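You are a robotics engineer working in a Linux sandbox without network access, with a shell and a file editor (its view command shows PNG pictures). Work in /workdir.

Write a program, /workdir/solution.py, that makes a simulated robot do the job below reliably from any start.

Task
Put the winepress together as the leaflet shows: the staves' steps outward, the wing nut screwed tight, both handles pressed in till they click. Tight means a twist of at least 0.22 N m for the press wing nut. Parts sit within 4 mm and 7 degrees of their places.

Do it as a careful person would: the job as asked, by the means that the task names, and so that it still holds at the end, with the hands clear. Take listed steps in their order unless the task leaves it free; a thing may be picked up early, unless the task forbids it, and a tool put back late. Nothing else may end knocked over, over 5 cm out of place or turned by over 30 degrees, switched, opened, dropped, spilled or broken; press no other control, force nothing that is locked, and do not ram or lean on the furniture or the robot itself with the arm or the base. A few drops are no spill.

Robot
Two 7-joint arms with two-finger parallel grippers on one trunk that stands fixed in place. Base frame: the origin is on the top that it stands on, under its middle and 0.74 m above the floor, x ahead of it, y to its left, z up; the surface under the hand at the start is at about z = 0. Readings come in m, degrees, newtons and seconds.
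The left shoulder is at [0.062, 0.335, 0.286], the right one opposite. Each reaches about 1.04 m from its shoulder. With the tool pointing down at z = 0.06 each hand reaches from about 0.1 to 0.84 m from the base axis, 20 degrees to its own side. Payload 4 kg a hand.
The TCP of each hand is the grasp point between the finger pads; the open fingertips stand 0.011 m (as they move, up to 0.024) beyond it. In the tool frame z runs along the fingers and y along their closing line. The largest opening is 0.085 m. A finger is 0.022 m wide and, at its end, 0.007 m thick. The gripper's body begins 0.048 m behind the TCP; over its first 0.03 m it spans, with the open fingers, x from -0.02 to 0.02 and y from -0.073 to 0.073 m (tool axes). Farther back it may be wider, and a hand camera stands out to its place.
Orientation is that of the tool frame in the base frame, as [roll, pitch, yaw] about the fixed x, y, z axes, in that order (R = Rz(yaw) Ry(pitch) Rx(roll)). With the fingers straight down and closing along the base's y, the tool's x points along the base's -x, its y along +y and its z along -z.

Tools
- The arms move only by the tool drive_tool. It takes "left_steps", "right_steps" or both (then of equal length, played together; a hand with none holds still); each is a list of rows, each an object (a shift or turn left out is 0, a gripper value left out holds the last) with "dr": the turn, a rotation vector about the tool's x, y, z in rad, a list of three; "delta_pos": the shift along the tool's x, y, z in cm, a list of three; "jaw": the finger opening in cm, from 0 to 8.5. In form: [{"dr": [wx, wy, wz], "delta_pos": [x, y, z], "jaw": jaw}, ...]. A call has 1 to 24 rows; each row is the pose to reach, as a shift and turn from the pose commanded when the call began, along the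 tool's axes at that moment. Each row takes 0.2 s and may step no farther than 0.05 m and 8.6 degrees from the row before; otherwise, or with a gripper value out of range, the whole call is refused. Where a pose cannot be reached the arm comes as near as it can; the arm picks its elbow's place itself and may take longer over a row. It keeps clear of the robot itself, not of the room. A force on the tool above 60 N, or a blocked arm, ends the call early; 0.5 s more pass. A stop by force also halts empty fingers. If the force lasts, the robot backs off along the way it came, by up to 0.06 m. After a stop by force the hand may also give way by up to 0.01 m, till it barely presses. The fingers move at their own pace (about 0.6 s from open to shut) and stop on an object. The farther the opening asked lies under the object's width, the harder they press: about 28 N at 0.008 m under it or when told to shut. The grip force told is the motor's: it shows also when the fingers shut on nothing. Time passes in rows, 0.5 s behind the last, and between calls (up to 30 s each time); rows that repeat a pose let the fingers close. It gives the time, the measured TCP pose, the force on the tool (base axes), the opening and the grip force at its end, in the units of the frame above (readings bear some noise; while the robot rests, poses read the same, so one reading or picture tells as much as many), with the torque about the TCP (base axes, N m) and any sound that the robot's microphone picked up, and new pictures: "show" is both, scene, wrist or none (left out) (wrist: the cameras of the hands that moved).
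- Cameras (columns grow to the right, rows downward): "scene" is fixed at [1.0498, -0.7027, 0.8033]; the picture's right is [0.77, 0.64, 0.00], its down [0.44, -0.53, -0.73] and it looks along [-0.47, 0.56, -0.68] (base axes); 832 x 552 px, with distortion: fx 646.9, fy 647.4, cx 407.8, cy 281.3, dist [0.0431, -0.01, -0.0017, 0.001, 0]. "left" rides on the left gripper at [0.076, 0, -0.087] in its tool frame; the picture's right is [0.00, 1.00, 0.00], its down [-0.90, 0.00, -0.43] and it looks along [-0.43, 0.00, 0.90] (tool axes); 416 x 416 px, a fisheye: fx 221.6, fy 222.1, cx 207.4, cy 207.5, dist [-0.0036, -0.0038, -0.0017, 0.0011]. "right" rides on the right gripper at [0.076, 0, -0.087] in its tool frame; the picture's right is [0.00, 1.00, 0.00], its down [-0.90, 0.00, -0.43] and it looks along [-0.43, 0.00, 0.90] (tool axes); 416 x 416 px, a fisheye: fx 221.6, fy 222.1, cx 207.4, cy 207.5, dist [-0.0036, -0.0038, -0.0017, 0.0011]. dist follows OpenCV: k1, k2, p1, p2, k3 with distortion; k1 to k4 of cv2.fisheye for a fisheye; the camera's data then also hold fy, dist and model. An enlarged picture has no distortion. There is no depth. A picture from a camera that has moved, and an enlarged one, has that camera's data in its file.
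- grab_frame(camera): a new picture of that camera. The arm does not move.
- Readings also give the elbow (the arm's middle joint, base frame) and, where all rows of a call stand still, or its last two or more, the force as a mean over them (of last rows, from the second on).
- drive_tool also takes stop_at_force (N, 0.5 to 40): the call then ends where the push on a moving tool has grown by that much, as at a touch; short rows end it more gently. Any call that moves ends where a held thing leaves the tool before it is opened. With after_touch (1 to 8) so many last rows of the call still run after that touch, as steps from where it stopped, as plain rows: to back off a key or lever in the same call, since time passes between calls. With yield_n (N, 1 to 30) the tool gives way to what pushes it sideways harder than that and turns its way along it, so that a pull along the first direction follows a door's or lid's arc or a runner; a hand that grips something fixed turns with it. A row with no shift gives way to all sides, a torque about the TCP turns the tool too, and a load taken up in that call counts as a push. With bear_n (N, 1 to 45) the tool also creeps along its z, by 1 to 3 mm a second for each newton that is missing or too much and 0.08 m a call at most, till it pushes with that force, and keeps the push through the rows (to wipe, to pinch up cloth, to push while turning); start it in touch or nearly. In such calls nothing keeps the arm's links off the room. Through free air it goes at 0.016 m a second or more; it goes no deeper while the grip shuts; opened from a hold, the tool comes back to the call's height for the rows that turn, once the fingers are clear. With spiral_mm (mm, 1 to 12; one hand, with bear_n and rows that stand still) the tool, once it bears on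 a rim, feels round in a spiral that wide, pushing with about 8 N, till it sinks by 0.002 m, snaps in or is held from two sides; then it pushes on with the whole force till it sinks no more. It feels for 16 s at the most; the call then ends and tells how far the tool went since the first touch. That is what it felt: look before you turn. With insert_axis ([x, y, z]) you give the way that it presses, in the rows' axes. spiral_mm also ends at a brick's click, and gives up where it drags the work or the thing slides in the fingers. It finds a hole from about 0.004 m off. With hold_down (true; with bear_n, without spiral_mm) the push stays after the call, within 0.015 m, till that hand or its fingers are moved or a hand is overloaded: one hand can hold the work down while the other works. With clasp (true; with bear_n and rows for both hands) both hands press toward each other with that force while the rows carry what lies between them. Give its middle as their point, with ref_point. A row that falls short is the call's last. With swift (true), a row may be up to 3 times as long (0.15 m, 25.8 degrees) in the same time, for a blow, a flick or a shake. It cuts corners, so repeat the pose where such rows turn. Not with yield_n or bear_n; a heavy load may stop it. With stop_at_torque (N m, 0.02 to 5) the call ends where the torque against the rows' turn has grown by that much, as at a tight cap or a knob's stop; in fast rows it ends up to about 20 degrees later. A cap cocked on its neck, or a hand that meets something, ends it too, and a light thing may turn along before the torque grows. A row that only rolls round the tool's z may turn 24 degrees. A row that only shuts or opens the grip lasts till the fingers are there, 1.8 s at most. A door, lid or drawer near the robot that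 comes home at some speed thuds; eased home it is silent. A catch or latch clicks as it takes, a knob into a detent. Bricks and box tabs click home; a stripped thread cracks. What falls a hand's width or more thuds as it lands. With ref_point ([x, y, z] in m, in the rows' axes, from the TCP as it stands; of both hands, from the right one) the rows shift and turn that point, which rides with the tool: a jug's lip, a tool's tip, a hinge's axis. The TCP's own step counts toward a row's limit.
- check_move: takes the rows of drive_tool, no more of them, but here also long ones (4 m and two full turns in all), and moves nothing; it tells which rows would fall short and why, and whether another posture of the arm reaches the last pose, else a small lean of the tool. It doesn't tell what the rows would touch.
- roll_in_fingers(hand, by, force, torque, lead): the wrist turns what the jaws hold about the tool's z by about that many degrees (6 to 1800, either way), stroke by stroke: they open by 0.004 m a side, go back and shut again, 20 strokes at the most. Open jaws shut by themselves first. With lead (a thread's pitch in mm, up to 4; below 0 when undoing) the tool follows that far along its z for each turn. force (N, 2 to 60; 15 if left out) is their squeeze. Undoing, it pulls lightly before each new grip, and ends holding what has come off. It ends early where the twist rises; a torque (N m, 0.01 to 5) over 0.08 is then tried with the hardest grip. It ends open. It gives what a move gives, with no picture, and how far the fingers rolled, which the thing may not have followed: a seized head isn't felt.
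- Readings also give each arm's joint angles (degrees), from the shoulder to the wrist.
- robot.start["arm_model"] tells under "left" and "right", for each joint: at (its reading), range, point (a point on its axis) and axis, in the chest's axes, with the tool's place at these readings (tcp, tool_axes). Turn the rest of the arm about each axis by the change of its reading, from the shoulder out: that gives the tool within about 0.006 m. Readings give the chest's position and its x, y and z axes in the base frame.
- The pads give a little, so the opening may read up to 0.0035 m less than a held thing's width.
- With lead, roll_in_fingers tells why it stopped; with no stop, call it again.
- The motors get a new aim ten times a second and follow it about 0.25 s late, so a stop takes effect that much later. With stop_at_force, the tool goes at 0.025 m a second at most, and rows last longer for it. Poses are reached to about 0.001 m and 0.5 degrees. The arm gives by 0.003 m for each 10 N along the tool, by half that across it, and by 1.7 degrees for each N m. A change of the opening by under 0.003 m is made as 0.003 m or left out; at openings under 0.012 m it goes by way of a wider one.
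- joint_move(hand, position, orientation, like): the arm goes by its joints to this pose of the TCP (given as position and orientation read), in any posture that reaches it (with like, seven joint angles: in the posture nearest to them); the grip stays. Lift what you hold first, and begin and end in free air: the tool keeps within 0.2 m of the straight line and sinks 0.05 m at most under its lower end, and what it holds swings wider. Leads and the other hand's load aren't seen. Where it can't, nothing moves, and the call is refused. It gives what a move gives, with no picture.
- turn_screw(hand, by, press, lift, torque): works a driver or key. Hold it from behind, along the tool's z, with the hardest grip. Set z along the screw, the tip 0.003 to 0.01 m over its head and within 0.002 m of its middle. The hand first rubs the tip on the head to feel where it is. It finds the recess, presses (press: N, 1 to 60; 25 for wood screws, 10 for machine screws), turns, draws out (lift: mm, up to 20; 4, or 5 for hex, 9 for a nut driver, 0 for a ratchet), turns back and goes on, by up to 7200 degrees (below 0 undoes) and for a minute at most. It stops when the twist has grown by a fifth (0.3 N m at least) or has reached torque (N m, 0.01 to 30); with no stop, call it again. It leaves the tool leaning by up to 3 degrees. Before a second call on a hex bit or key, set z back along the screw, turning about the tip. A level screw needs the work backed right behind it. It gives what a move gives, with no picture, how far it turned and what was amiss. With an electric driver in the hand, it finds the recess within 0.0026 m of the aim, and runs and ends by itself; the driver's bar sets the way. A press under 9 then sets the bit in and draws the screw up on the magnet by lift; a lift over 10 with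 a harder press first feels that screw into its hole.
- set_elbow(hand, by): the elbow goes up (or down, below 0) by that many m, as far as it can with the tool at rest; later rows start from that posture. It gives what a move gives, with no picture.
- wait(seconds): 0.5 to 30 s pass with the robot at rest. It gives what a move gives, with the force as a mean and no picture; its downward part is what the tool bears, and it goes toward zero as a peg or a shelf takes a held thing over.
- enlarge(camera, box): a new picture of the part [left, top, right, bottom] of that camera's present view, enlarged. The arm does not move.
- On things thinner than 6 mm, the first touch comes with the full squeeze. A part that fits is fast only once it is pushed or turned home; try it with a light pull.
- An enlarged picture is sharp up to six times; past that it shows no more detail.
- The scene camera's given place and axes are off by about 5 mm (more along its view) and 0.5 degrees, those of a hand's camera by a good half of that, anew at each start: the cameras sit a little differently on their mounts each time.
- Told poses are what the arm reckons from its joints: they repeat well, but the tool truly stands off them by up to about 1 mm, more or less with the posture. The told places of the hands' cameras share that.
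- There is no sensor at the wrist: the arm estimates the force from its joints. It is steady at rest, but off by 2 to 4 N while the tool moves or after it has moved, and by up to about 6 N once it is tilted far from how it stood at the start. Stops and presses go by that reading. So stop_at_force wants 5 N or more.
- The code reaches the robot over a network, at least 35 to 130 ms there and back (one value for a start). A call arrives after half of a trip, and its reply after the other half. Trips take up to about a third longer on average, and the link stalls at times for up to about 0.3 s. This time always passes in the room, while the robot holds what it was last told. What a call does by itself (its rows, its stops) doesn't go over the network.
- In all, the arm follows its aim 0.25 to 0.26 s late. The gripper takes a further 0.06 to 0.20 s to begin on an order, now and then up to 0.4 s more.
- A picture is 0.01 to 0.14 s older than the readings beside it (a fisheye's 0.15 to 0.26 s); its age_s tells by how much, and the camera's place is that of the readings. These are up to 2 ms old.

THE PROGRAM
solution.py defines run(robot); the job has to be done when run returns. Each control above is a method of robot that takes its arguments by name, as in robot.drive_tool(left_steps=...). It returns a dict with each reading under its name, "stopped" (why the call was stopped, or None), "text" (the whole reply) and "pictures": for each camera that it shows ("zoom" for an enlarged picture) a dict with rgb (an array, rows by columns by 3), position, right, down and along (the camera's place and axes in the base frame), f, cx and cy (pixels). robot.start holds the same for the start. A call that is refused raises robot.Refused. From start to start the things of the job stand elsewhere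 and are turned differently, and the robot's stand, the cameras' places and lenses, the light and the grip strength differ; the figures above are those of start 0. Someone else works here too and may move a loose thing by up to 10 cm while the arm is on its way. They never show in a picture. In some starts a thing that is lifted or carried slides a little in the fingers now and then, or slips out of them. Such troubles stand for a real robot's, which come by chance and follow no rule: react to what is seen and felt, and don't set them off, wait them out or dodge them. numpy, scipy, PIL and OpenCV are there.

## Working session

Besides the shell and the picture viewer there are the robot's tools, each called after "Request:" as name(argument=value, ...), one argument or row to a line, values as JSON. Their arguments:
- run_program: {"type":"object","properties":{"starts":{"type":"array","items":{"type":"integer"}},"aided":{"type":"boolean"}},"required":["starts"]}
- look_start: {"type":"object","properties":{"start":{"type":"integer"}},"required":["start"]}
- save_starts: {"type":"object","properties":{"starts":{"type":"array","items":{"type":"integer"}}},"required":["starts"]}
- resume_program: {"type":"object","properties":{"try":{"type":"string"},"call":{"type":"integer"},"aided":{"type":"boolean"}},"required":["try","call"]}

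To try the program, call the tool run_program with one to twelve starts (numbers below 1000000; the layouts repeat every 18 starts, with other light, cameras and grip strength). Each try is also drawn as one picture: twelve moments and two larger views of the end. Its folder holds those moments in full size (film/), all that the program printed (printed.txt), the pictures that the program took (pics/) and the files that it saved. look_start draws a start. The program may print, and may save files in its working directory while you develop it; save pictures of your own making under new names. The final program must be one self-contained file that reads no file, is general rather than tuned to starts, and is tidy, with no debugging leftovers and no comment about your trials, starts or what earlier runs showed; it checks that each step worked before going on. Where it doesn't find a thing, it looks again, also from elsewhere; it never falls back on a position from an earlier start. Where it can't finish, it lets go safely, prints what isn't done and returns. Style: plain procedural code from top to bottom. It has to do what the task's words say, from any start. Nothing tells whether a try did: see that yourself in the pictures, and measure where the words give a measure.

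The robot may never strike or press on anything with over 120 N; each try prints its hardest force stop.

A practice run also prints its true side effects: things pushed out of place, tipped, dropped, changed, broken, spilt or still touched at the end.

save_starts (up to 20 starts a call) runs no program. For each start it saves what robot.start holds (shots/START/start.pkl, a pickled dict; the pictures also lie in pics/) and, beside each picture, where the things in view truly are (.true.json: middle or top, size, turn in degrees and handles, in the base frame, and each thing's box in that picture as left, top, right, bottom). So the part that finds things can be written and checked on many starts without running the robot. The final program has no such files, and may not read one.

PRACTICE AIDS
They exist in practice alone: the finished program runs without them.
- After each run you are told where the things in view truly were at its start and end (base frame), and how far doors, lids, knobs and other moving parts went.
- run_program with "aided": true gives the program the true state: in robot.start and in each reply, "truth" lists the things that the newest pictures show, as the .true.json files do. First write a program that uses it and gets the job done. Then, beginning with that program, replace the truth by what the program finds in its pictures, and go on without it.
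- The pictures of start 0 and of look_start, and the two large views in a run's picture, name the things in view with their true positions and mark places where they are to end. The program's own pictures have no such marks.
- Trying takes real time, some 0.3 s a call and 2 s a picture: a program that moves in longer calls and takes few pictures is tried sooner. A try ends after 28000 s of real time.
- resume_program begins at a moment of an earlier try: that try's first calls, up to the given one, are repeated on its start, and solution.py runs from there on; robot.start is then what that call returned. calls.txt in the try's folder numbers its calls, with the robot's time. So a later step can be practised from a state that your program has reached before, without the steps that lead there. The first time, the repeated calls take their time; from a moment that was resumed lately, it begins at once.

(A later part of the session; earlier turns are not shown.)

```bash
cd /workdir; cat dev/h_task.py
```

```text
# ---------------------------------------------------------------- taking and setting down

def lower(hand, goal):
    """Feels its way to a pose, slowly at both ends; tells whether it got there without a touch."""
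    poses = between(hand, ARM[hand]['aim'], goal, 2.5 * MM)
    if len(poses) > 10:
        poses = poses[:6] + poses[6:-3:4] + poses[-3:]
    return not drive(hand, poses, stop_at_force=8)['stopped']


def way_out(body):
    """The level shift that brings a part on the table out from under the stand's rim."""
    points = points_of(body) - the_stand()['pose'][:3, 3]
    nearest = min(points * (1, 1, 0) + X * (points[:, 2:] > 0.025), key=np.linalg.norm)
    return unit(nearest) * max(0, 0.095 - np.linalg.norm(nearest))


def take(plan, picky):
    """Grips a part and lifts it; tells whether it is held. With picky, one that has slid down is put back."""
    hand, body, start = plan['hand'], plan['body'], plan['start']
    arm, lay, name = ARM[hand], body['pose'], NAME[body['kind']]
    BOTCHED.append(start)
    travel(hand, shifted(start, 0.025 * upward(start)), plan['jaw'])
    if not lower(hand, start):
        start = shifted(start, upward(start) * (tool(hand) - start)[2, 3])
        if distance(tool(hand)[:3, 3], plan['start'][:3, 3]) > 3 * MM:
            raise Trouble(f'the fingers met something on their way to the {name}')
    set_jaw(hand, 0)
    if abs(opening(hand) - plan['width']) > 4 * MM:
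        set_jaw(hand, max(plan['jaw'], opening(hand) + 8 * MM))
        raise Trouble(f'the fingers missed the {name}')
    BOTCHED.pop()
    arm.update(held=body, grip=inverse(start) @ lay, width=opening(hand))
    EMPTIED.add(body.pop('holder', None))
    out = way_out(body)
    if out.any():
        start, lay = shifted(start, out), shifted(lay, out)
        lower(hand, shifted(start, MM * Z))
    go(hand, shifted(arm['aim'], LIFT * Z), step=0.01)
    pinched = carry(inverse(arm['grip']), 0.018 * Z)
    if not watch(hand, (hand, 'scene')):
        MISTAKEN.append((body['kind'], middle_of(body) - LIFT * Z))
        lower(hand, start)
        let_go(hand, plan['jaw'])
        raise Trouble(f'the fingers hold something other than the {name}')
    sunk = (carry(tool(hand), 0.018 * Z) - carry(body['pose'], pinched))[2]
    if picky and sunk > 5 * MM and not has_turned(lay, body['pose']):
        lower(hand, shifted(start, (sunk - MM) * Z))
        if tool(hand)[2, 3] - start[2, 3] - sunk < 3 * MM:
            let_go(hand, plan['jaw'])
            body['pose'] = lay
            return False
        go(hand, shifted(start, (LIFT + sunk) * Z), step=0.01)
    return True


def let_go(hand, jaw):
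    ARM[hand]['held'] = None
    set_jaw(hand, jaw)
    go(hand, eased(hand, shifted(ARM[hand]['aim'], 0.04 * upward(ARM[hand]['aim']))))


def play_in_fingers(hand, slack):
    """The spread of a held part's pose: it can slide along the pads and swivel between them."""
    axes = tool(hand)[:3, :3]
    lever = ARM[hand]['held']['pose'][:3, 3] - carry(tool(hand), 0.018 * Z)
    spread = np.diag([1.5 * MM * slack, 0.7 * MM, MM * slack, 0.5 * DEG, 3 * DEG * slack, 0.7 * DEG])
    effect = np.block([[axes, np.cross(axes.T, lever).T], [np.zeros((3, 3)), axes]]) @ spread
    return effect @ effect.T


def slid_poses(hand, views):
    """The likeliest poses that a held part may have come to by sliding and swivelling in the fingers."""
    body, pads = ARM[hand]['held'], tool(hand) @ frame(0.018 * Z)
    twins, found = [body['pose']], []
    if body['kind'] == 'stave' and any(view['camera'] == hand for view in views):
        twins.append(body['pose'] @ upright((-6.2 * MM, 0, 0), np.pi))
    for twin in twins:
        poses = [turned_about(pads[:3, 3], pads[:3, 1] * angle * DEG, twin) for angle in range(-30, 31, 3)]
        found += likeliest(views, body, poses, lattice(15 * MM * pads[:3, 0], 15 * MM * pads[:3, 2]))
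    return found


def watch(hand, cameras, target=None):
    """Sees how a held part sits in the fingers and, given a point on the press, where the press stands.

    Tells whether the part could be made out.
    """
    body = ARM[hand]['held']
    around = [] if target is None else [target + 0.045 * way for way in (X, -X, Y, -Y, -Z)]
    views = [look(camera, np.vstack([extent(body)] + around), 15 * MM) for camera in cameras]
    part = refit(views, body, [body['pose']], play_in_fingers(hand, 1), FINE)
    if part['support'] < 0.85:
        moved = refit(views, body, slid_poses(hand, views), play_in_fingers(hand, 2), FINE)
        if moved['support'] > part['support'] + 0.05 and evidence(moved) > evidence(part):
            part = moved
    if target is not None:
        fit_with_press(views, body, part)
    if part['support'] > 0.55:
        body['pose'] = part['pose']
        ARM[hand]['grip'] = inverse(tool(hand)) @ part['pose']
        TINT.setdefault(body['kind'], tint(views, body))
    return part['support'] > 0.55


def fit_with_press(views, body, part):
    """Fits part, a copy of the body, together with the press, and notes where the press stands."""
    stand = the_stand()
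    press = dict(stand, freedom=FLAT * (0.4, 0.4, 30, 1, 1, 0.15))
    fit(views, [part, press], FINE, all_but(body, stand), nudged=True)
    if press['support'] < 0.5:
        raise Trouble('the press is not where it was')
    move_press(upright(press['pose'][:3, 3] * (1, 1, 0), yaw_of(press['pose'])))
    part['pose'] = shifted(part['pose'], -Z * press['pose'][2, 3])


def has_turned(planned, pose):
    return np.linalg.norm(turn_vector(inverse(planned) @ pose)) > 30 * DEG


def set_down(hand, goals):
    """Puts a held part down on a mat, at the easiest of the goals; tells whether it could."""
    arm = ARM[hand]
    for _ in range(3):
        choice = best_goal(hand, goals, 0.01)
        if not choice:
            break
        planned = choice[0] @ inverse(arm['grip'])
        travel(hand, shifted(planned, 0.03 * Z))
        watch(hand, (hand, 'scene'))
        end = choice[0] @ inverse(arm['grip'])
        if not has_turned(planned, end):
            go(hand, shifted(end, 0.012 * Z))
            lower(hand, shifted(end, -1.5 * MM * Z))
            let_go(hand, choice[1])
            return True
    return False


def put_aside(hand):
    body = ARM[hand]['held']
    if not any(set_down(hand, goals) for goals in layovers(body)):
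        raise Trouble(f'there is no room to put the {NAME[body["kind"]]} down')


# ---------------------------------------------------------------- building the press

ORDER = ['stave'] * 10 + ['wide', 'narrow', 'plate', 'block', 'block', 'collar', 'nut', 'handle', 'handle']
# Heights over the table: where a part comes to rest when it is put on, and where it first meets the press.
SEAT = dict(wide=76 * MM, narrow=114 * MM, plate=54.5 * MM, block=99.5 * MM, collar=149.5 * MM, nut=169.8 * MM)
NUT_SEAT = 158.4 * MM
MOUTH = dict(stave=SOCKET_TOP, wide=STAVE_TOP, narrow=STAVE_TOP, handle=NUT_SEAT + 15.8 * MM)
NUT_PITCH = 1.75 * MM
TIGHT = 0.55


def nut_holes(place):
    return [place @ frame((x * MM, 0, 5.9 * MM)) for x in (-46, 46)]


def free_seats(kind):
    """The poses, in the stand's frame, that are free for a part of this kind."""
    if kind == 'stave':
        places = [spin @ frame((SOCKET_RADIUS, 0, SOCKET_FLOOR)) for spin in spins(360, 36)]
    elif kind == 'handle':
        places = nut_holes(fitted('nut')[0])
    else:
        places = [frame(Z * (SEAT[kind] + 25 * MM * len(fitted(kind))))]
    return [p for p in places if all(distance(p[:3, 3], q[:3, 3]) > 0.015 for q in fitted(kind))]


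def seats(kind):
    """The poses that the next part of a kind may take, and how far above them it enters the press."""
    places = [the_stand()['pose'] @ place for place in free_seats(kind)]
    if kind == 'stave':
        shoulder = ARM[hand_for(np.mean([middle_of(b) for b in known('stave')], 0))]['shoulder']
        places = [max(places, key=lambda place: distance(place[:3, 3], shoulder))]
    goals = [upright(p[:3, 3], yaw_of(p)) @ spin for p in places for spin in spins(360, SYMMETRY[kind])]
    return goals, MOUTH.get(kind, SPINDLE_TOP) - goals[0][2, 3]


def claim_seat(body):
    """If a loose part has come to lie in a seat of its own, it stays there."""
    pose = inverse(the_stand()['pose']) @ body['pose']
    for place in free_seats(body['kind']):
        seat = place if body['kind'] == 'stave' else upright(place[:3, 3], yaw_of(pose))
        if distance(seat[:3, 3], pose[:3, 3]) < 3 * MM and np.linalg.norm(turn_vector(inverse(seat) @ pose)) < 6 * DEG:
            body['seat'] = seat
            raise Trouble(f'the {NAME[body["kind"]]} has dropped into its place')


def cost_from(body, pose, goals, entry):
    """What it would cost to take a body to one of the goals if it lay at this pose."""
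    now, body['pose'] = body['pose'], pose
    plan = best_plan([body], goals, entry)
    body['pose'] = now
    return plan['cost'] if plan else np.inf


def choose(bodies):
    """A plan for one of the bodies: straight to its seat or, if that is too awkward, to a layover; or None."""
    seat_poses, entry = seats(bodies[0]['kind'])
    plan = best_plan(bodies, seat_poses, entry + 7 * MM)
    for body in bodies[:2]:
        goals, height, onward = seat_poses, entry + 7 * MM, 0
        for poses in layovers(body) if not plan or plan['cost'] > 4 else ():
            costs = np.array([cost_from(body, pose, goals, height) for pose in poses] + [np.inf])
            goals = [pose for pose, cost in zip(poses, costs) if cost < costs.min() + 0.7]
            height, onward = 0.01, onward + costs.min() + 0.7
            relay = best_plan([body], goals, height)
            if relay and (not plan or relay['cost'] + onward < plan['cost']):
                plan = dict(relay, layovers=goals, cost=relay['cost'] + onward)
    return plan


def plan_take(kind):
    """Picks the next part of a kind, a stray one first if it is within easy reach, looks at it and plans its grip."""
    if kind in missing():
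        search(kind)
        for body in known(kind):
            claim_seat(body)
    studied = [body for body in known(kind) if askew(body)]
    for body in studied:
        study(body)
        claim_seat(body)
    strays = [body for body in known(kind) if 'holder' not in body]
    plan = choose(strays) if strays else None
    if len(strays) < len(known(kind)) and (not plan or plan['cost'] > 15):
        plan = choose([body for body in known(kind) if 'holder' in body]) or plan
    if plan and not any(plan['body'] is body for body in studied):
        hand, body = plan['hand'], plan['body']
        travel(hand, lookout(hand, body, yaw_and_lean(hand, plan['start'])[0]), plan['jaw'])
        if not sight(hand, body):
            study(body)
        plan = choose([body])
    if not plan:
        for body in strays:
            MISTAKEN.append((kind, middle_of(body)))
            forget(body)
        raise Trouble(f'no grip was found for the {NAME[kind]}')
    return plan


def fetch(kind):
    """Gets a part into a hand, gripped so that it can go to its seat; gives the hand."""
    for attempt in range(6):
        plan = plan_take(kind)
        if not take(plan, attempt < 2):
            continue
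        if 'layovers' not in plan:
            return plan['hand']
        if not set_down(plan['hand'], plan['layovers']):
            put_aside(plan['hand'])
    raise Trouble(f'the {NAME[kind]} could not be gripped the right way')


def push_in(hand, end, slack):
    """Lowers the held part to the tool pose end, feeling round if it catches twice; tells whether it got there."""
    arm = ARM[hand]
    lower(hand, shifted(end, -2 * MM * Z))
    if tool(hand)[2, 3] - end[2, 3] > slack:
        lower(hand, shifted(end, -2 * MM * Z))
    if tool(hand)[2, 3] - end[2, 3] > slack:
        drive(hand, [arm['aim']] * 2, bear_n=8, spiral_mm=4, insert_axis=(-arm['aim'][2, :3]).tolist())
        if tool(hand)[2, 3] - end[2, 3] > 2 * MM:
            lower(hand, shifted(arm['aim'], Z * (end[2, 3] - 2 * MM - arm['aim'][2, 3])))
    return tool(hand)[2, 3] - end[2, 3] < slack


def insert(hand):
    """Puts the held part into its seat and lets it go; from then on it rides with the press."""
    arm, stand = ARM[hand], the_stand()
    kind = arm['held']['kind']
    goals, entry = seats(kind)
    choice = best_goal(hand, goals, entry + 7 * MM)
    if not choice:
        put_aside(hand)
        raise Trouble(f'the {NAME[kind]} sat awry in the fingers')
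    seat, jaw = inverse(stand['pose']) @ choice[0], choice[1]

    def above(height):
        pose = shifted(stand['pose'] @ seat @ inverse(arm['grip']), Z * (entry + height))
        if strain(hand, pose) > 1 or has_turned(planned, pose):
            raise Trouble(f'the {NAME[kind]} has turned in the fingers')
        return pose

    planned, mouth = choice[0] @ inverse(arm['grip']), choice[0][:3, 3] + Z * entry
    make_room(hand, above(7 * MM))
    cross(hand, above(7 * MM))
    watch(hand, ('scene', other(hand)), mouth)
    for attempt in range(3):
        plumb(hand, above(7 * MM))
        if not watch(hand, CAMERAS if attempt or kind in ('wide', 'narrow', 'handle') else (hand, 'scene'), mouth):
            raise Trouble(f'the {NAME[kind]} cannot be made out in the fingers')
        go(hand, above(3.5 * MM))
        if push_in(hand, release_pose(stand['pose'] @ seat, arm['grip']), min(5 * MM, entry / 2)):
            arm['held']['seat'] = seat
            return let_go(hand, jaw)
    raise Trouble(f'the {NAME[kind]} would not go in')


def seen_seated(body, cameras, heights):
    """Whether these cameras show a part in its seat, a stave with its steps outward; heights (mm) are first guesses."""
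    stand = the_stand()
    body['pose'] = stand['pose'] @ body['seat']
    views = [look(camera, extent(body), 20 * MM) for camera in cameras]
    flips = spins(360, 180 if body['kind'] == 'stave' else 360)
    poses = [shifted(body['pose'], Z * height * MM) @ flip for height in heights for flip in flips]
    part = refit(views, body, poses, LOOSE * (0.4, 0.4, 0.7, 0.3, 0.3, 0.2), FINE)
    fit_with_press(views, body, part)
    body['pose'] = part['pose']
    miss = inverse(stand['pose'] @ body['seat']) @ part['pose']
    near = np.linalg.norm(miss[:3, 3]) < (5.5 if body['kind'] == 'handle' else 3.3) * MM
    return near and tilt_of(miss) < 5 * DEG and miss[0, 0] > 0 and part['support'] > 0.55


def check_seat(body):
    """Makes sure by sight that a part sits in its seat; if it does not, it counts as loose again."""
    hand = min(HANDS, key=lambda h: distance(tool(h)[:3, 3], middle_of(body)))
    if not seen_seated(body, (hand, 'scene'), [0]):
        review_press()
        if not seen_seated(body, CAMERAS, range(0, 41, 4)):
            del body['seat']
            raise Trouble(f'the {NAME[body["kind"]]} is not seated')


def twist(hand):
    return READ[hand + '_torque'][2]


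def turn_nut(hand, angle, step, **options):
    """Turns the gripped nut clockwise by rows of step; tells whether the torque stopped it."""
    start = ARM[hand]['aim']
    turns = np.arange(step, angle + DEG / 2, step)
    poses = [start @ frame(Z * a * NUT_PITCH / (2 * np.pi), turn(Z * a)) for a in turns]
    return bool(drive(hand, poses, **options)['stopped'])


def tighten(hand, angle):
    """Turns the nut slowly, through about the angle at most; tells whether it got tight."""
    end = yaw_and_lean(hand, tool(hand))[0] - angle
    while yaw_and_lean(hand, tool(hand))[0] > end:
        if turn_nut(hand, 20 * DEG, DEG, stop_at_torque=0.35) or twist(hand) > 0.35:
            for _ in range(7):
                drive(hand, [ARM[hand]['aim'] @ frame(rotation=turn(Z * 0.8 * DEG))] * 3)
                if twist(hand) > TIGHT and act('wait', seconds=0.5) and twist(hand) > TIGHT:
                    return True
    return False


def see_nut(views, nut):
    """Sees how far the nut has turned and sunk; a handle that sits in it goes along."""
    freedom = np.array([MM, MM, MM, 0.01, 0.01, 0.2])
    part = refit(views, nut, [nut['pose']], freedom)
    if part['support'] < 0.8:
        part = refit(views, nut, [nut['pose'] @ spin for spin in spins(180, 12)], freedom)
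    fit_with_press(views, nut, part)
    if part['support'] < 0.5:
        raise Trouble('the wing nut is not to be seen')
    nut['pose'] = upright(part['pose'][:3, 3], yaw_of(part['pose']))
    holes = nut_holes(inverse(the_stand()['pose']) @ nut['pose'])
    for handle in known('handle'):
        if 'seat' in handle:
            handle['seat'] = min(holes, key=lambda hole: distance(hole[:3, 3], handle['seat'][:3, 3]))
            handle['pose'] = the_stand()['pose'] @ handle['seat']


def screw_nut(nut):
    """Runs the nut down by half turns, gripping its hub between the wings, and tightens it."""
    hand = min(HANDS, key=lambda h: strain(h, pointing(nut['pose'][:3, 3] + 0.05 * Z, 0)) + 0.1 * (h != 'left'))
    stopped = False
    for _ in range(26):
        hub = nut['pose'][:3, 3] + 26.5 * MM * Z
        ahead = bearing(hand, pointing(hub, 0))
        wings = 60 * DEG + wrap(yaw_of(nut['pose']) - ahead - 60 * DEG, np.pi)
        start = pointing(hub, ahead + wings)
        travel(hand, shifted(start, 0.012 * Z), 44 * MM)
        if not lower(hand, start):
            raise Trouble('the fingers came down on the wing nut')
        set_jaw(hand, 0)
        if abs(opening(hand) - 32 * MM) > 2.5 * MM:
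            set_jaw(hand, opening(hand) + 10 * MM)
            raise Trouble('the fingers missed the hub of the wing nut')
        angle = min(180 * DEG, wings + 90 * DEG)
        if stopped or nut['pose'][2, 3] < NUT_SEAT + 1.5 * MM:
            tight, stopped = tighten(hand, angle - 10 * DEG), False
        else:
            tight, stopped = False, turn_nut(hand, angle, 10 * DEG, stop_at_torque=0.6)
        nut['pose'] = shifted(tool(hand), -26.5 * MM * Z) @ frame(rotation=DOWN) @ upright((0, 0, 0), 24 * DEG * tight)
        set_jaw(hand, 44 * MM)
        go(hand, shifted(ARM[hand]['aim'], 0.03 * Z))
        see_nut([look(hand, extent(nut)), look('scene', extent(the_stand()))], nut)
        if tight and nut['pose'][2, 3] < NUT_SEAT + 1.5 * MM:
            return
    raise Trouble('the wing nut did not get tight')


def press_handle(handle):
    """Presses a handle home with the shut fingers, harder step by step till it clicks."""
    top = carry(handle['pose'], 51.5 * MM * Z)
    hand = min(HANDS, key=lambda h: distance(ARM[h]['shoulder'], top) + 0.1 * (ARM[h]['aim'][2, 3] > 0.4))
    pose = eased(hand, pointing(top + 0.05 * Z, bearing(hand, pointing(top, 0))))
    pose = frame(top + 5 * MM * Z, pose[:3, :3]) @ frame(-Z * fingertip(0))
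    travel(hand, shifted(pose, 0.015 * Z), 0)
    go(hand, pose)
    idle = force(hand)[2]
    for depth in np.arange(3, 60, 2.5) * MM:
        clicked = 'snap' in HEARD
        reply = drive(hand, [shifted(pose, -Z * depth)] * 3)
        if clicked or reply['stopped'] or force(hand)[2] - idle > 50 or tool(hand)[2, 3] < pose[2, 3] - 0.011:
            break
    go(hand, shifted(pose, 0.015 * Z), step=0.015)
    if 'snap' not in HEARD:
        raise Trouble('the handle did not click')


def make_fast(body):
    """From now on a part counts as a piece of the press."""
    stand = the_stand()
    place = inverse(stand['pose']) @ body['pose']
    forget(body)
    FITTED.append((body['kind'], place))
    stand['model'] = joined(stand['model'], body['model'], place)


def unfasten(count):
    """The parts that were fitted after the first count are merely seated again; gives them."""
    stand = the_stand()
    parts = [dict(new_body(kind, stand['pose'] @ place), seat=place, checked=True, pressed=True)
             for kind, place in FITTED[count:]]
    WORLD.extend(parts)
    del FITTED[count:]
    stand['model'] = MODEL['stand']
    for kind, place in FITTED:
        stand['model'] = joined(stand['model'], MODEL[kind], place)
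    return parts


def review_press():
    """Steps back and looks at the press; a nut that has turned since it was tightened is to be tightened again."""
    withdraw()
    views, stand = find_press(), the_stand()
    parts = unfasten(ORDER.index('nut'))
    for nut in known('nut'):
        if nut.get('checked'):
            see_nut(views, nut)
            if parts and abs(wrap(yaw_of(nut['pose']) - yaw_of(stand['pose'] @ nut['seat']), np.pi)) > 1.5 * DEG:
                raise Trouble('the wing nut has turned since it was tightened')
    for part in parts:
        part['pose'] = stand['pose'] @ part['seat']
        make_fast(part)


def add_part(kind):
    """Brings the next part to its place on the press and makes it fast."""
    holding = [hand for hand in HANDS if ARM[hand]['held']]
    if not any('seat' in body for body in known(kind)):
        hand = holding[0] if holding else fetch(kind)
        HEARD.clear()
        insert(hand)
    body = next(body for body in known(kind) if 'seat' in body)
    if not body.get('checked'):
        check_seat(body)
        body['checked'] = True
    if kind == 'nut':
        screw_nut(body)
    if kind == 'handle':
        if not body.get('pressed') and 'snap' not in HEARD:
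            press_handle(body)
        review_press()
    make_fast(body)


def build(count):
    """Adds parts till so many are fitted; after a mishap it steps back, looks at the press again and tries anew."""
    MISTAKEN.clear()
    BOTCHED.clear()
    for attempt in range(12):
        try:
            if attempt:
                review_press()
            for hand in HANDS:
                if ARM[hand]['held'] and (attempt % 3 == 2 or ARM[hand]['held']['kind'] != ORDER[len(FITTED)]):
                    put_aside(hand)
            if attempt % 4 == 3 and not any(ARM[hand]['held'] or 'seat' in body for hand in HANDS for body in WORLD):
                withdraw()
                survey()
            while len(FITTED) < count:
                add_part(ORDER[len(FITTED)])
            return
        except Trouble as trouble:
            print(f'Trying again: {trouble}.')
    raise Trouble(f'the {NAME[ORDER[len(FITTED)]]} could not be fitted')


def run(robot):
    connect(robot)
    try:
        rise()
        calibrate()
        survey()
        for count in range(1, len(ORDER) + 1):
            build(count)
    except (Trouble, Lost, robot.Refused) as trouble:
        left = [NAME[kind] for kind in ORDER[len(FITTED):]]
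        print(f'Stopped: {trouble}. Not done: {", ".join(left)}.')
    for hand in HANDS:
        try:
            if ARM[hand]['held']:
                put_aside(hand)
            go_home(hand)
        except (Trouble, robot.Refused) as trouble:
            print(f'The {hand} hand could not be cleared: {trouble}.')
```

```bash
cd /workdir; cat dev/g_plan.py
```

```text
# ---------------------------------------------------------------- planning grips and ways

# Where a part can be pinched: the point between the pads, the heading of the closing line in degrees,
# the width there, how far the fingertips reach beyond the point (mm), and a cost for poorer pinches.
PINCHES = dict(stave=[((-3.1, 0, 86), 0, 10.75, 6, 0), ((-3.1, 0, 86), 90, 24, 10, 1.4),
                      ((-1.65, 0, 62), 0, 13.7, 8, 2), ((-1.65, 0, 62), 90, 24, 8, 2),
                      ((0, 0, 16), 0, 17, 8, 2.5), ((0, 0, 16), 90, 24, 8, 2.5)],
               wide=[((79, 0, 7), 90, 13.4, 5.5, 0)], narrow=[((76.5, 0, 7), 90, 13.8, 5.5, 0)],
               plate=[((0, 0, 41), 0, 30, 5, 0)], block=[((0, 0, 18), 0, 43.5, 6, 0)],
               collar=[((0, 0, 4.5), 0, 38, 3, 0)], nut=[((0, 0, 10), 90, 32, 7, 0)],
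               handle=[((0, 0, 38), 90, 21.5, 9, 0), ((0, 0, 47), 90, 20, 9, 0.5), ((0, 0, 28), 90, 20, 9, 0.5),
                       ((0, 0, 10), 90, 17.8, 7, 1)])
SYMMETRY = dict(stave=360, wide=180, narrow=180, plate=30, block=90, collar=30, nut=180, handle=30)
# A thin part slips away unless the fingertips come right down beside it.
SHALLOW_COST = dict(collar=12)
MOST_LEAN = 58 * DEG
LIFT = 32 * MM


def lean_of(pose):
    return angle_between(pose[:3, 2], -Z)


def upward(pose):
    """The way nearest to straight up that runs along the pads."""
    return unit(Z - pose[2, 1] * pose[:3, 1])


def erect(body):
    return tilt_of(body['pose']) < 30 * DEG


def obstacles(hand, *spared):
    """The solids that this hand has to keep clear of, apart from the table and the mats."""
    solids = placed(hand_boxes(opening(other(hand))), aside(other(hand)))
    for body in all_but(ARM[hand]['held'], *spared):
        solids += raised_solids(body)
    return solids


def grasps(body):
    """The ways to take a part as it lies: the tool's pose, the part's width there, and a cost."""
    kind, pose = body['kind'], body['pose']
    if kind == 'handle' and not erect(body):
        side = unit(np.cross(Z, pose[:3, 2]))
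        pose = frame(pose[:3, 3], np.column_stack([np.cross(side, pose[:3, 2]), side, pose[:3, 2]]))
    slants = np.arange(-24, 25, 12) if erect(body) else np.arange(-120, 121, 7.5)
    flips = spins(360, 180 if SYMMETRY[kind] > 90 or not erect(body) else 360)
    for point, closing, width, beyond, cost in PINCHES[kind]:
        corners = skin(hand_boxes(width * MM) + hand_boxes((width + 12) * MM)[:4], 1.0)
        for spin in spins(360, SYMMETRY[kind]):
            pinch = pose @ spin @ upright(np.multiply(point, MM), (closing - 90) * DEG)
            for slant in slants * DEG:
                depth = (beyond - 11 * abs(np.sin(slant)) * erect(body)) * MM - fingertip(width * MM)
                start = pinch @ frame(rotation=turn(Y * slant) @ DOWN) @ frame(Z * depth)
                for flip in flips if lean_of(start) < MOST_LEAN else ():
                    least = max(0, 1.3 * MM - headroom(carry(start @ flip, corners), 2 * MM))
                    for rise in np.arange(least, 9 * MM, 9 * MM if erect(body) else 4 * MM):
                        shallow = rise / 0.012
                        if erect(body):
                            shallow = (shallow + abs(slant)) * SHALLOW_COST.get(kind, 1)
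                        yield shifted(start, Z * rise) @ flip, width * MM, cost + shallow


def awkward(hand, pose):
    """The cost of a pose for the arm: its strain, the tool's lean and the last joint's turn."""
    load = strain(hand, pose)
    if load > 0.9 or lean_of(pose) > MOST_LEAN:
        return np.inf
    yaw = wrap(yaw_and_lean(hand, pose)[0] - bearing(hand, pose))
    return 1.5 * load ** 2 + 1.1 * lean_of(pose) + 0.05 * yaw ** 2


def arm_room(hand, pose, solids):
    """How far the arm's two long links stay from the solids with the tool at a pose."""
    shoulder, wrist = ARM[hand]['shoulder'], wrist_of(pose)
    slope = posture(hand, pose)[0][1] * DEG
    elbow = shoulder + UPPER_ARM * (np.sin(slope) * level(bearing(hand, pose)) + np.cos(slope) * Z)
    return gap(np.vstack([np.linspace(elbow, end, 16) for end in (shoulder, wrist)]), solids, 0.1) - 0.06


def crowding(hand, pose, width, solids):
    """The cost of the hand's nearness to things at a pose, and the opening to use there."""
    closed = gap(carry(pose, hand_points(width)), solids, min(6 * MM, arm_room(hand, pose, solids)))
    choices = []
    for spare, cost in ((12 * MM, 0), (6 * MM, 0.2)):
        cloud = carry(pose, hand_points(width + spare))
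        room = gap(cloud + 0.02 * upward(pose), solids, gap(cloud, solids, closed))
        cost += np.interp(room / MM, (-7, -3, -0.7, 0, 2.5, 6), (20, 9, 5, 0.8, 0.3, 0), left=np.inf)
        choices.append((cost, width + spare))
    return min(choices)


def sheltered(points):
    """Whether any of the points lies under the leaflet's sloping sheet."""
    for leaflet in known('leaflet'):
        x, y, z = carry(inverse(leaflet['pose']), points).T
        if np.any((np.abs(y) < 0.225) & (x > -0.17) & (z < -1.65 * x)):
            return True
    return False


def way_round(hand, pose, points, solids):
    """The nearest pose out from under the leaflet that a level move reaches freely; or None."""
    if not sheltered(carry(pose, points)):
        return pose
    for length in np.arange(0.015, 0.2, 0.015):
        for angle in np.arange(0, 360, 30) * DEG:
            way = [shifted(pose, step * level(angle)) for step in np.arange(length, -MM, -0.015)]
            if not sheltered(carry(way[0], points)) and all(
                    strain(hand, p) < 1 and gap(carry(p, points), solids, arm_room(hand, p, solids)) > 0 for p in way):
                return way[0]
    return None


def release_pose(goal, grip):
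    """Where the tool lets go: at the goal, or as much higher as the spindle keeps the palm."""
    pose = goal @ inverse(grip)
    if distance(pose[:2, 3], the_stand()['pose'][:2, 3]) < 25 * MM:
        return shifted(pose, Z * max(0, SPINDLE_TOP - 44 * MM - pose[2, 3]))
    return pose


def ways_to(hand, grip, goals, entry):
    """The goals that a hand can serve with this grip, each with the cost for the arm."""
    for goal in goals:
        end = goal @ inverse(grip)
        if lean_of(end) < MOST_LEAN:
            yield awkward(hand, shifted(end, Z * entry)) + 0.5 * lean_of(end), goal


def hindrance(take, solids):
    """The cost of a grip's way round the leaflet; it is infinite without one, or if the part would meet the palm."""
    lifted = shifted(take['start'], LIFT * Z)
    gate = way_round(take['hand'], lifted, hand_points(take['jaw']), solids)
    if gate is None or gap(carry(take['grip'], take['body']['model']['points']), hand_boxes(take['width'])[10:]) < 0:
        return np.inf
    return 20 * distance(gate[:3, 3], lifted[:3, 3])


def best_plan(bodies, goals, entry):
    """The easiest way to take one of the bodies to one of the goals, entering from so high above; or None."""
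    options = []
    for body in bodies:
        for start, width, cost in grasps(body):
            grip = inverse(start) @ body['pose']
            repeats = [distance(start[:3, 3], p[:3, 3]) < 0.015 and start[:3, 2] @ p[:3, 2] > 0.95 for p in BOTCHED]
            cost += 3 * sum(repeats)
            for hand in HANDS:
                first = cost + awkward(hand, start) + (0.4 + 5 * abs(start[1, 3])) * (hand != hand_for(start[:3, 3]))
                if first < np.inf:
                    now = ARM[hand]['aim']
                    first += 0.1 * angle_between(now[:3, 0], start[:3, 0]) + 0.5 * distance(now[:3, 3], start[:3, 3])
                    take = dict(hand=hand, body=body, start=start, width=width, grip=grip)
                    options += [(first + last, take, goal) for last, goal in ways_to(hand, grip, goals, entry)]
    best, least, around = None, np.inf, {}
    for cost, take, goal in sorted(options, key=lambda option: option[0])[:4000]:
        if cost >= least:
            break
        key = take['hand'], id(take['body'])
        if key not in around:
            around[key] = obstacles(take['hand'], take['body'])
        if 'jaw' not in take:
            take['crowding'], take['jaw'] = crowding(take['hand'], take['start'], take['width'], around[key])
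            if take['crowding'] < np.inf:
                take['crowding'] += hindrance(take, around[key])
        if cost + take['crowding'] < least:
            end = release_pose(goal, take['grip'])
            cost += take['crowding'] + crowding(take['hand'], end, take['width'], around[key])[0]
            if cost < least:
                best, least = dict(take, goal=goal, cost=cost), cost
    return best


def best_goal(hand, goals, entry):
    """The easiest goal for the part that a hand holds, and the opening that lets it go there; or None."""
    grip, solids = ARM[hand]['grip'], obstacles(hand)
    best, least = None, np.inf
    for cost, goal in sorted(ways_to(hand, grip, goals, entry), key=lambda way: way[0]):
        if cost < least:
            tight, jaw = crowding(hand, release_pose(goal, grip), ARM[hand]['width'], solids)
            if cost + tight < least:
                best, least = (goal, jaw), cost + tight
    return best


def free_spots(body, rest):
    """On each mat, the two poses like rest that leave most room round a part."""
    solids = [solid for rival in all_but(body) for solid in raised_solids(rival)]
    points = carry(rest, body['model']['points'][::2])
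    points = np.vstack([points[::3], points * (1, 1, 0) + 5 * MM * Z])
    found = []
    for mat in known('mat', 'rack'):
        x, y = mat['model']['solids'][0]['reach'][:2] - np.abs(points[:, :2]).max(0) - 0.02
        spots = carry(mat['pose'], [(s, t, MAT_TOP) for s in np.linspace(-x, x, 11) for t in np.linspace(-y, y, 11)])
        room = np.array([gap(spot + points, solids, 0.05) for spot in spots])
        for _ in range(2):
            best = np.argmax(room - 0.1 * np.linalg.norm(spots - middle_of(body), axis=1) - (room < 4 * MM))
            found += [shifted(rest, spots[best])] * int(room[best] >= 4 * MM)
            room[np.linalg.norm(spots - spots[best], axis=1) < 0.06] = -1
    return found


def layovers(body):
    """Lists of poses in which a part may be set down to take it anew: standing, and lying most nearly as it is."""
    kind = body['kind']
    rests = [frame()] * (kind != 'handle')
    lying = [(84, 0)] if kind == 'handle' else [rest[:2] for rest in FALLEN.get(kind, []) if not erect(body)]
    if lying:
        rests.append(max((resting(kind, *rest) for rest in lying), key=lambda rest: rest[2, :3] @ body['pose'][2, :3]))
    return [[pose for spin in spins(360, 40) for pose in free_spots(body, spin @ rest)] for rest in rests]


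def lookout(hand, body, yaw):
    """A tool pose from which the hand's camera sees the whole of a part, in front of the fingers."""
    points = points_of(body) - middle_of(body)
    place = middle_of(body) + (points @ level(yaw)).min() * level(yaw) + (points[:, 2].max() + 0.06) * Z
    pose, solids = eased(hand, pointing(place, yaw)), obstacles(hand)
    while pose[2, 3] < 0.35 and not is_clear(hand, pose, hand_points(0.04), solids):
        pose = raised(hand, pose, pose[2, 3] + 0.015)
    return pose


def vantages(hand, body):
    """Tool poses from which the hand's camera has a free view of a part: three well apart, and one side-on."""
    middle, solids = middle_of(body), obstacles(hand, body)
    ahead = bearing(hand, pointing(middle, 0))
    close = [lookout(hand, body, ahead + side * DEG) for side in (-70, 0, 70)]
    slanted = [eased(hand, aiming(hand, middle, ahead + side * DEG, tilt * DEG, 0.28))
               for tilt in (0, 20, -20, -45, -65, 32) for side in range(-120, 121, 30)]
    poses = close + [p for p in slanted if strain(hand, p) < 0.8 and is_clear(hand, p, hand_points(0.04), solids)]
    poses = [p for p in poses if hidden(points_of(body), eye_of(hand, p)[:3, 3], solids).mean() < 0.35] or close
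    sights, chosen = np.array([unit(eye_of(hand, pose)[:3, 3] - middle) for pose in poses]), []
    for k, sight_line in enumerate(sights):
        if len(chosen) < 3 and np.all(sights[chosen] @ sight_line < np.cos(15 * DEG)):
            chosen.append(k)
    side_on = np.abs(sights @ body['pose'][:3, 1]).argmax()
    return [poses[k] for k in sorted({*chosen, side_on})]


def raised(hand, pose, height):
    return eased(hand, shifted(pose, Z * (height - pose[2, 3])))


def column(hand, pose, height):
    """Poses straight above or below a pose, as far as a height."""
    count = int(np.ceil(abs(height - pose[2, 3]) / 0.04))
    return [raised(hand, pose, z) for z in np.linspace(pose[2, 3], height, count + 1)[1:]]


def make_room(hand, goal):
    """Sends the other hand home or, if this hand is or will be near there, farther aside."""
    rival = other(hand)
    way = [ARM[hand]['aim']] + between(hand, ARM[hand]['aim'], goal)
    places = np.vstack([carry(pose, [(0, 0, 0), (0.04, 0, -0.1), (0, 0, -0.31)]) for pose in way])
    near = (places[:, 1] * np.sign(ARM[rival]['shoulder'][1])).max() > 0.16
    berth = aside(rival) if near else home(rival)
    if distance(tool(rival)[:3, 3], berth[:3, 3]) > 0.02:
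        cross(rival, berth)
        plumb(rival, berth)


def is_clear(hand, pose, points, solids):
    cloud = carry(pose, points)
    return (cloud[:, 2].min() > 0.02 and gap(cloud, solids, 0.013) > 0.012 and arm_room(hand, pose, solids) > 0
            and not sheltered(cloud))


def cross(hand, goal, jaw=None):
    """Crosses over to the goal's place, high enough to clear everything; a held part is kept low while it can be."""
    arm, solids = ARM[hand], obstacles(hand)
    points, height, foresight = hand_points(max(opening(hand), jaw or 0)), arm['aim'][2, 3], 0.1
    if arm['held']:
        points = np.vstack([points, carry(arm['grip'], arm['held']['model']['points'][::2])])
    else:
        height, foresight = max(height, goal[2, 3]), np.inf
    gate = way_round(hand, arm['aim'], points, solids)
    if gate is not None:
        go(hand, gate, step=0.01)
    way = [arm['aim']] + between(hand, arm['aim'], goal, 0.02)
    while len(way) > 1:
        free = sum(distance(pose[:2, 3], way[0][:2, 3]) < foresight for pose in way)
        while height < 0.45 and not all(is_clear(hand, raised(hand, p, height), points, solids) for p in way[:free]):
            height += 0.015
        while free < len(way) and is_clear(hand, raised(hand, way[free], height), points, solids):
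            free += 1
        go(hand, *column(hand, arm['aim'], height))
        go(hand, raised(hand, way[free - 1], height), jaw=jaw)
        way = way[free - 1:]


def plumb(hand, goal):
    """Goes straight up or down to a pose."""
    go(hand, *column(hand, goal, ARM[hand]['aim'][2, 3])[-2::-1], goal)


def travel(hand, goal, jaw=None):
    """Comes down on a pose from above or, if that lies under the leaflet, from the side."""
    gate = way_round(hand, goal, hand_points(jaw or opening(hand)), obstacles(hand))
    if gate is None:
        raise Trouble('the leaflet is in the way')
    make_room(hand, gate)
    cross(hand, gate, jaw)
    plumb(hand, gate)
    if gate is not goal:
        go(hand, goal, step=0.01)


def go_home(hand):
    if distance(tool(hand)[:3, 3], home(hand)[:3, 3]) > 0.005:
        travel(hand, home(hand))


def withdraw():
    for hand in sorted(HANDS, key=lambda h: tool(h)[2, 3]):
        ARM[hand]['aim'] = tool(hand)
        go_home(hand)
```

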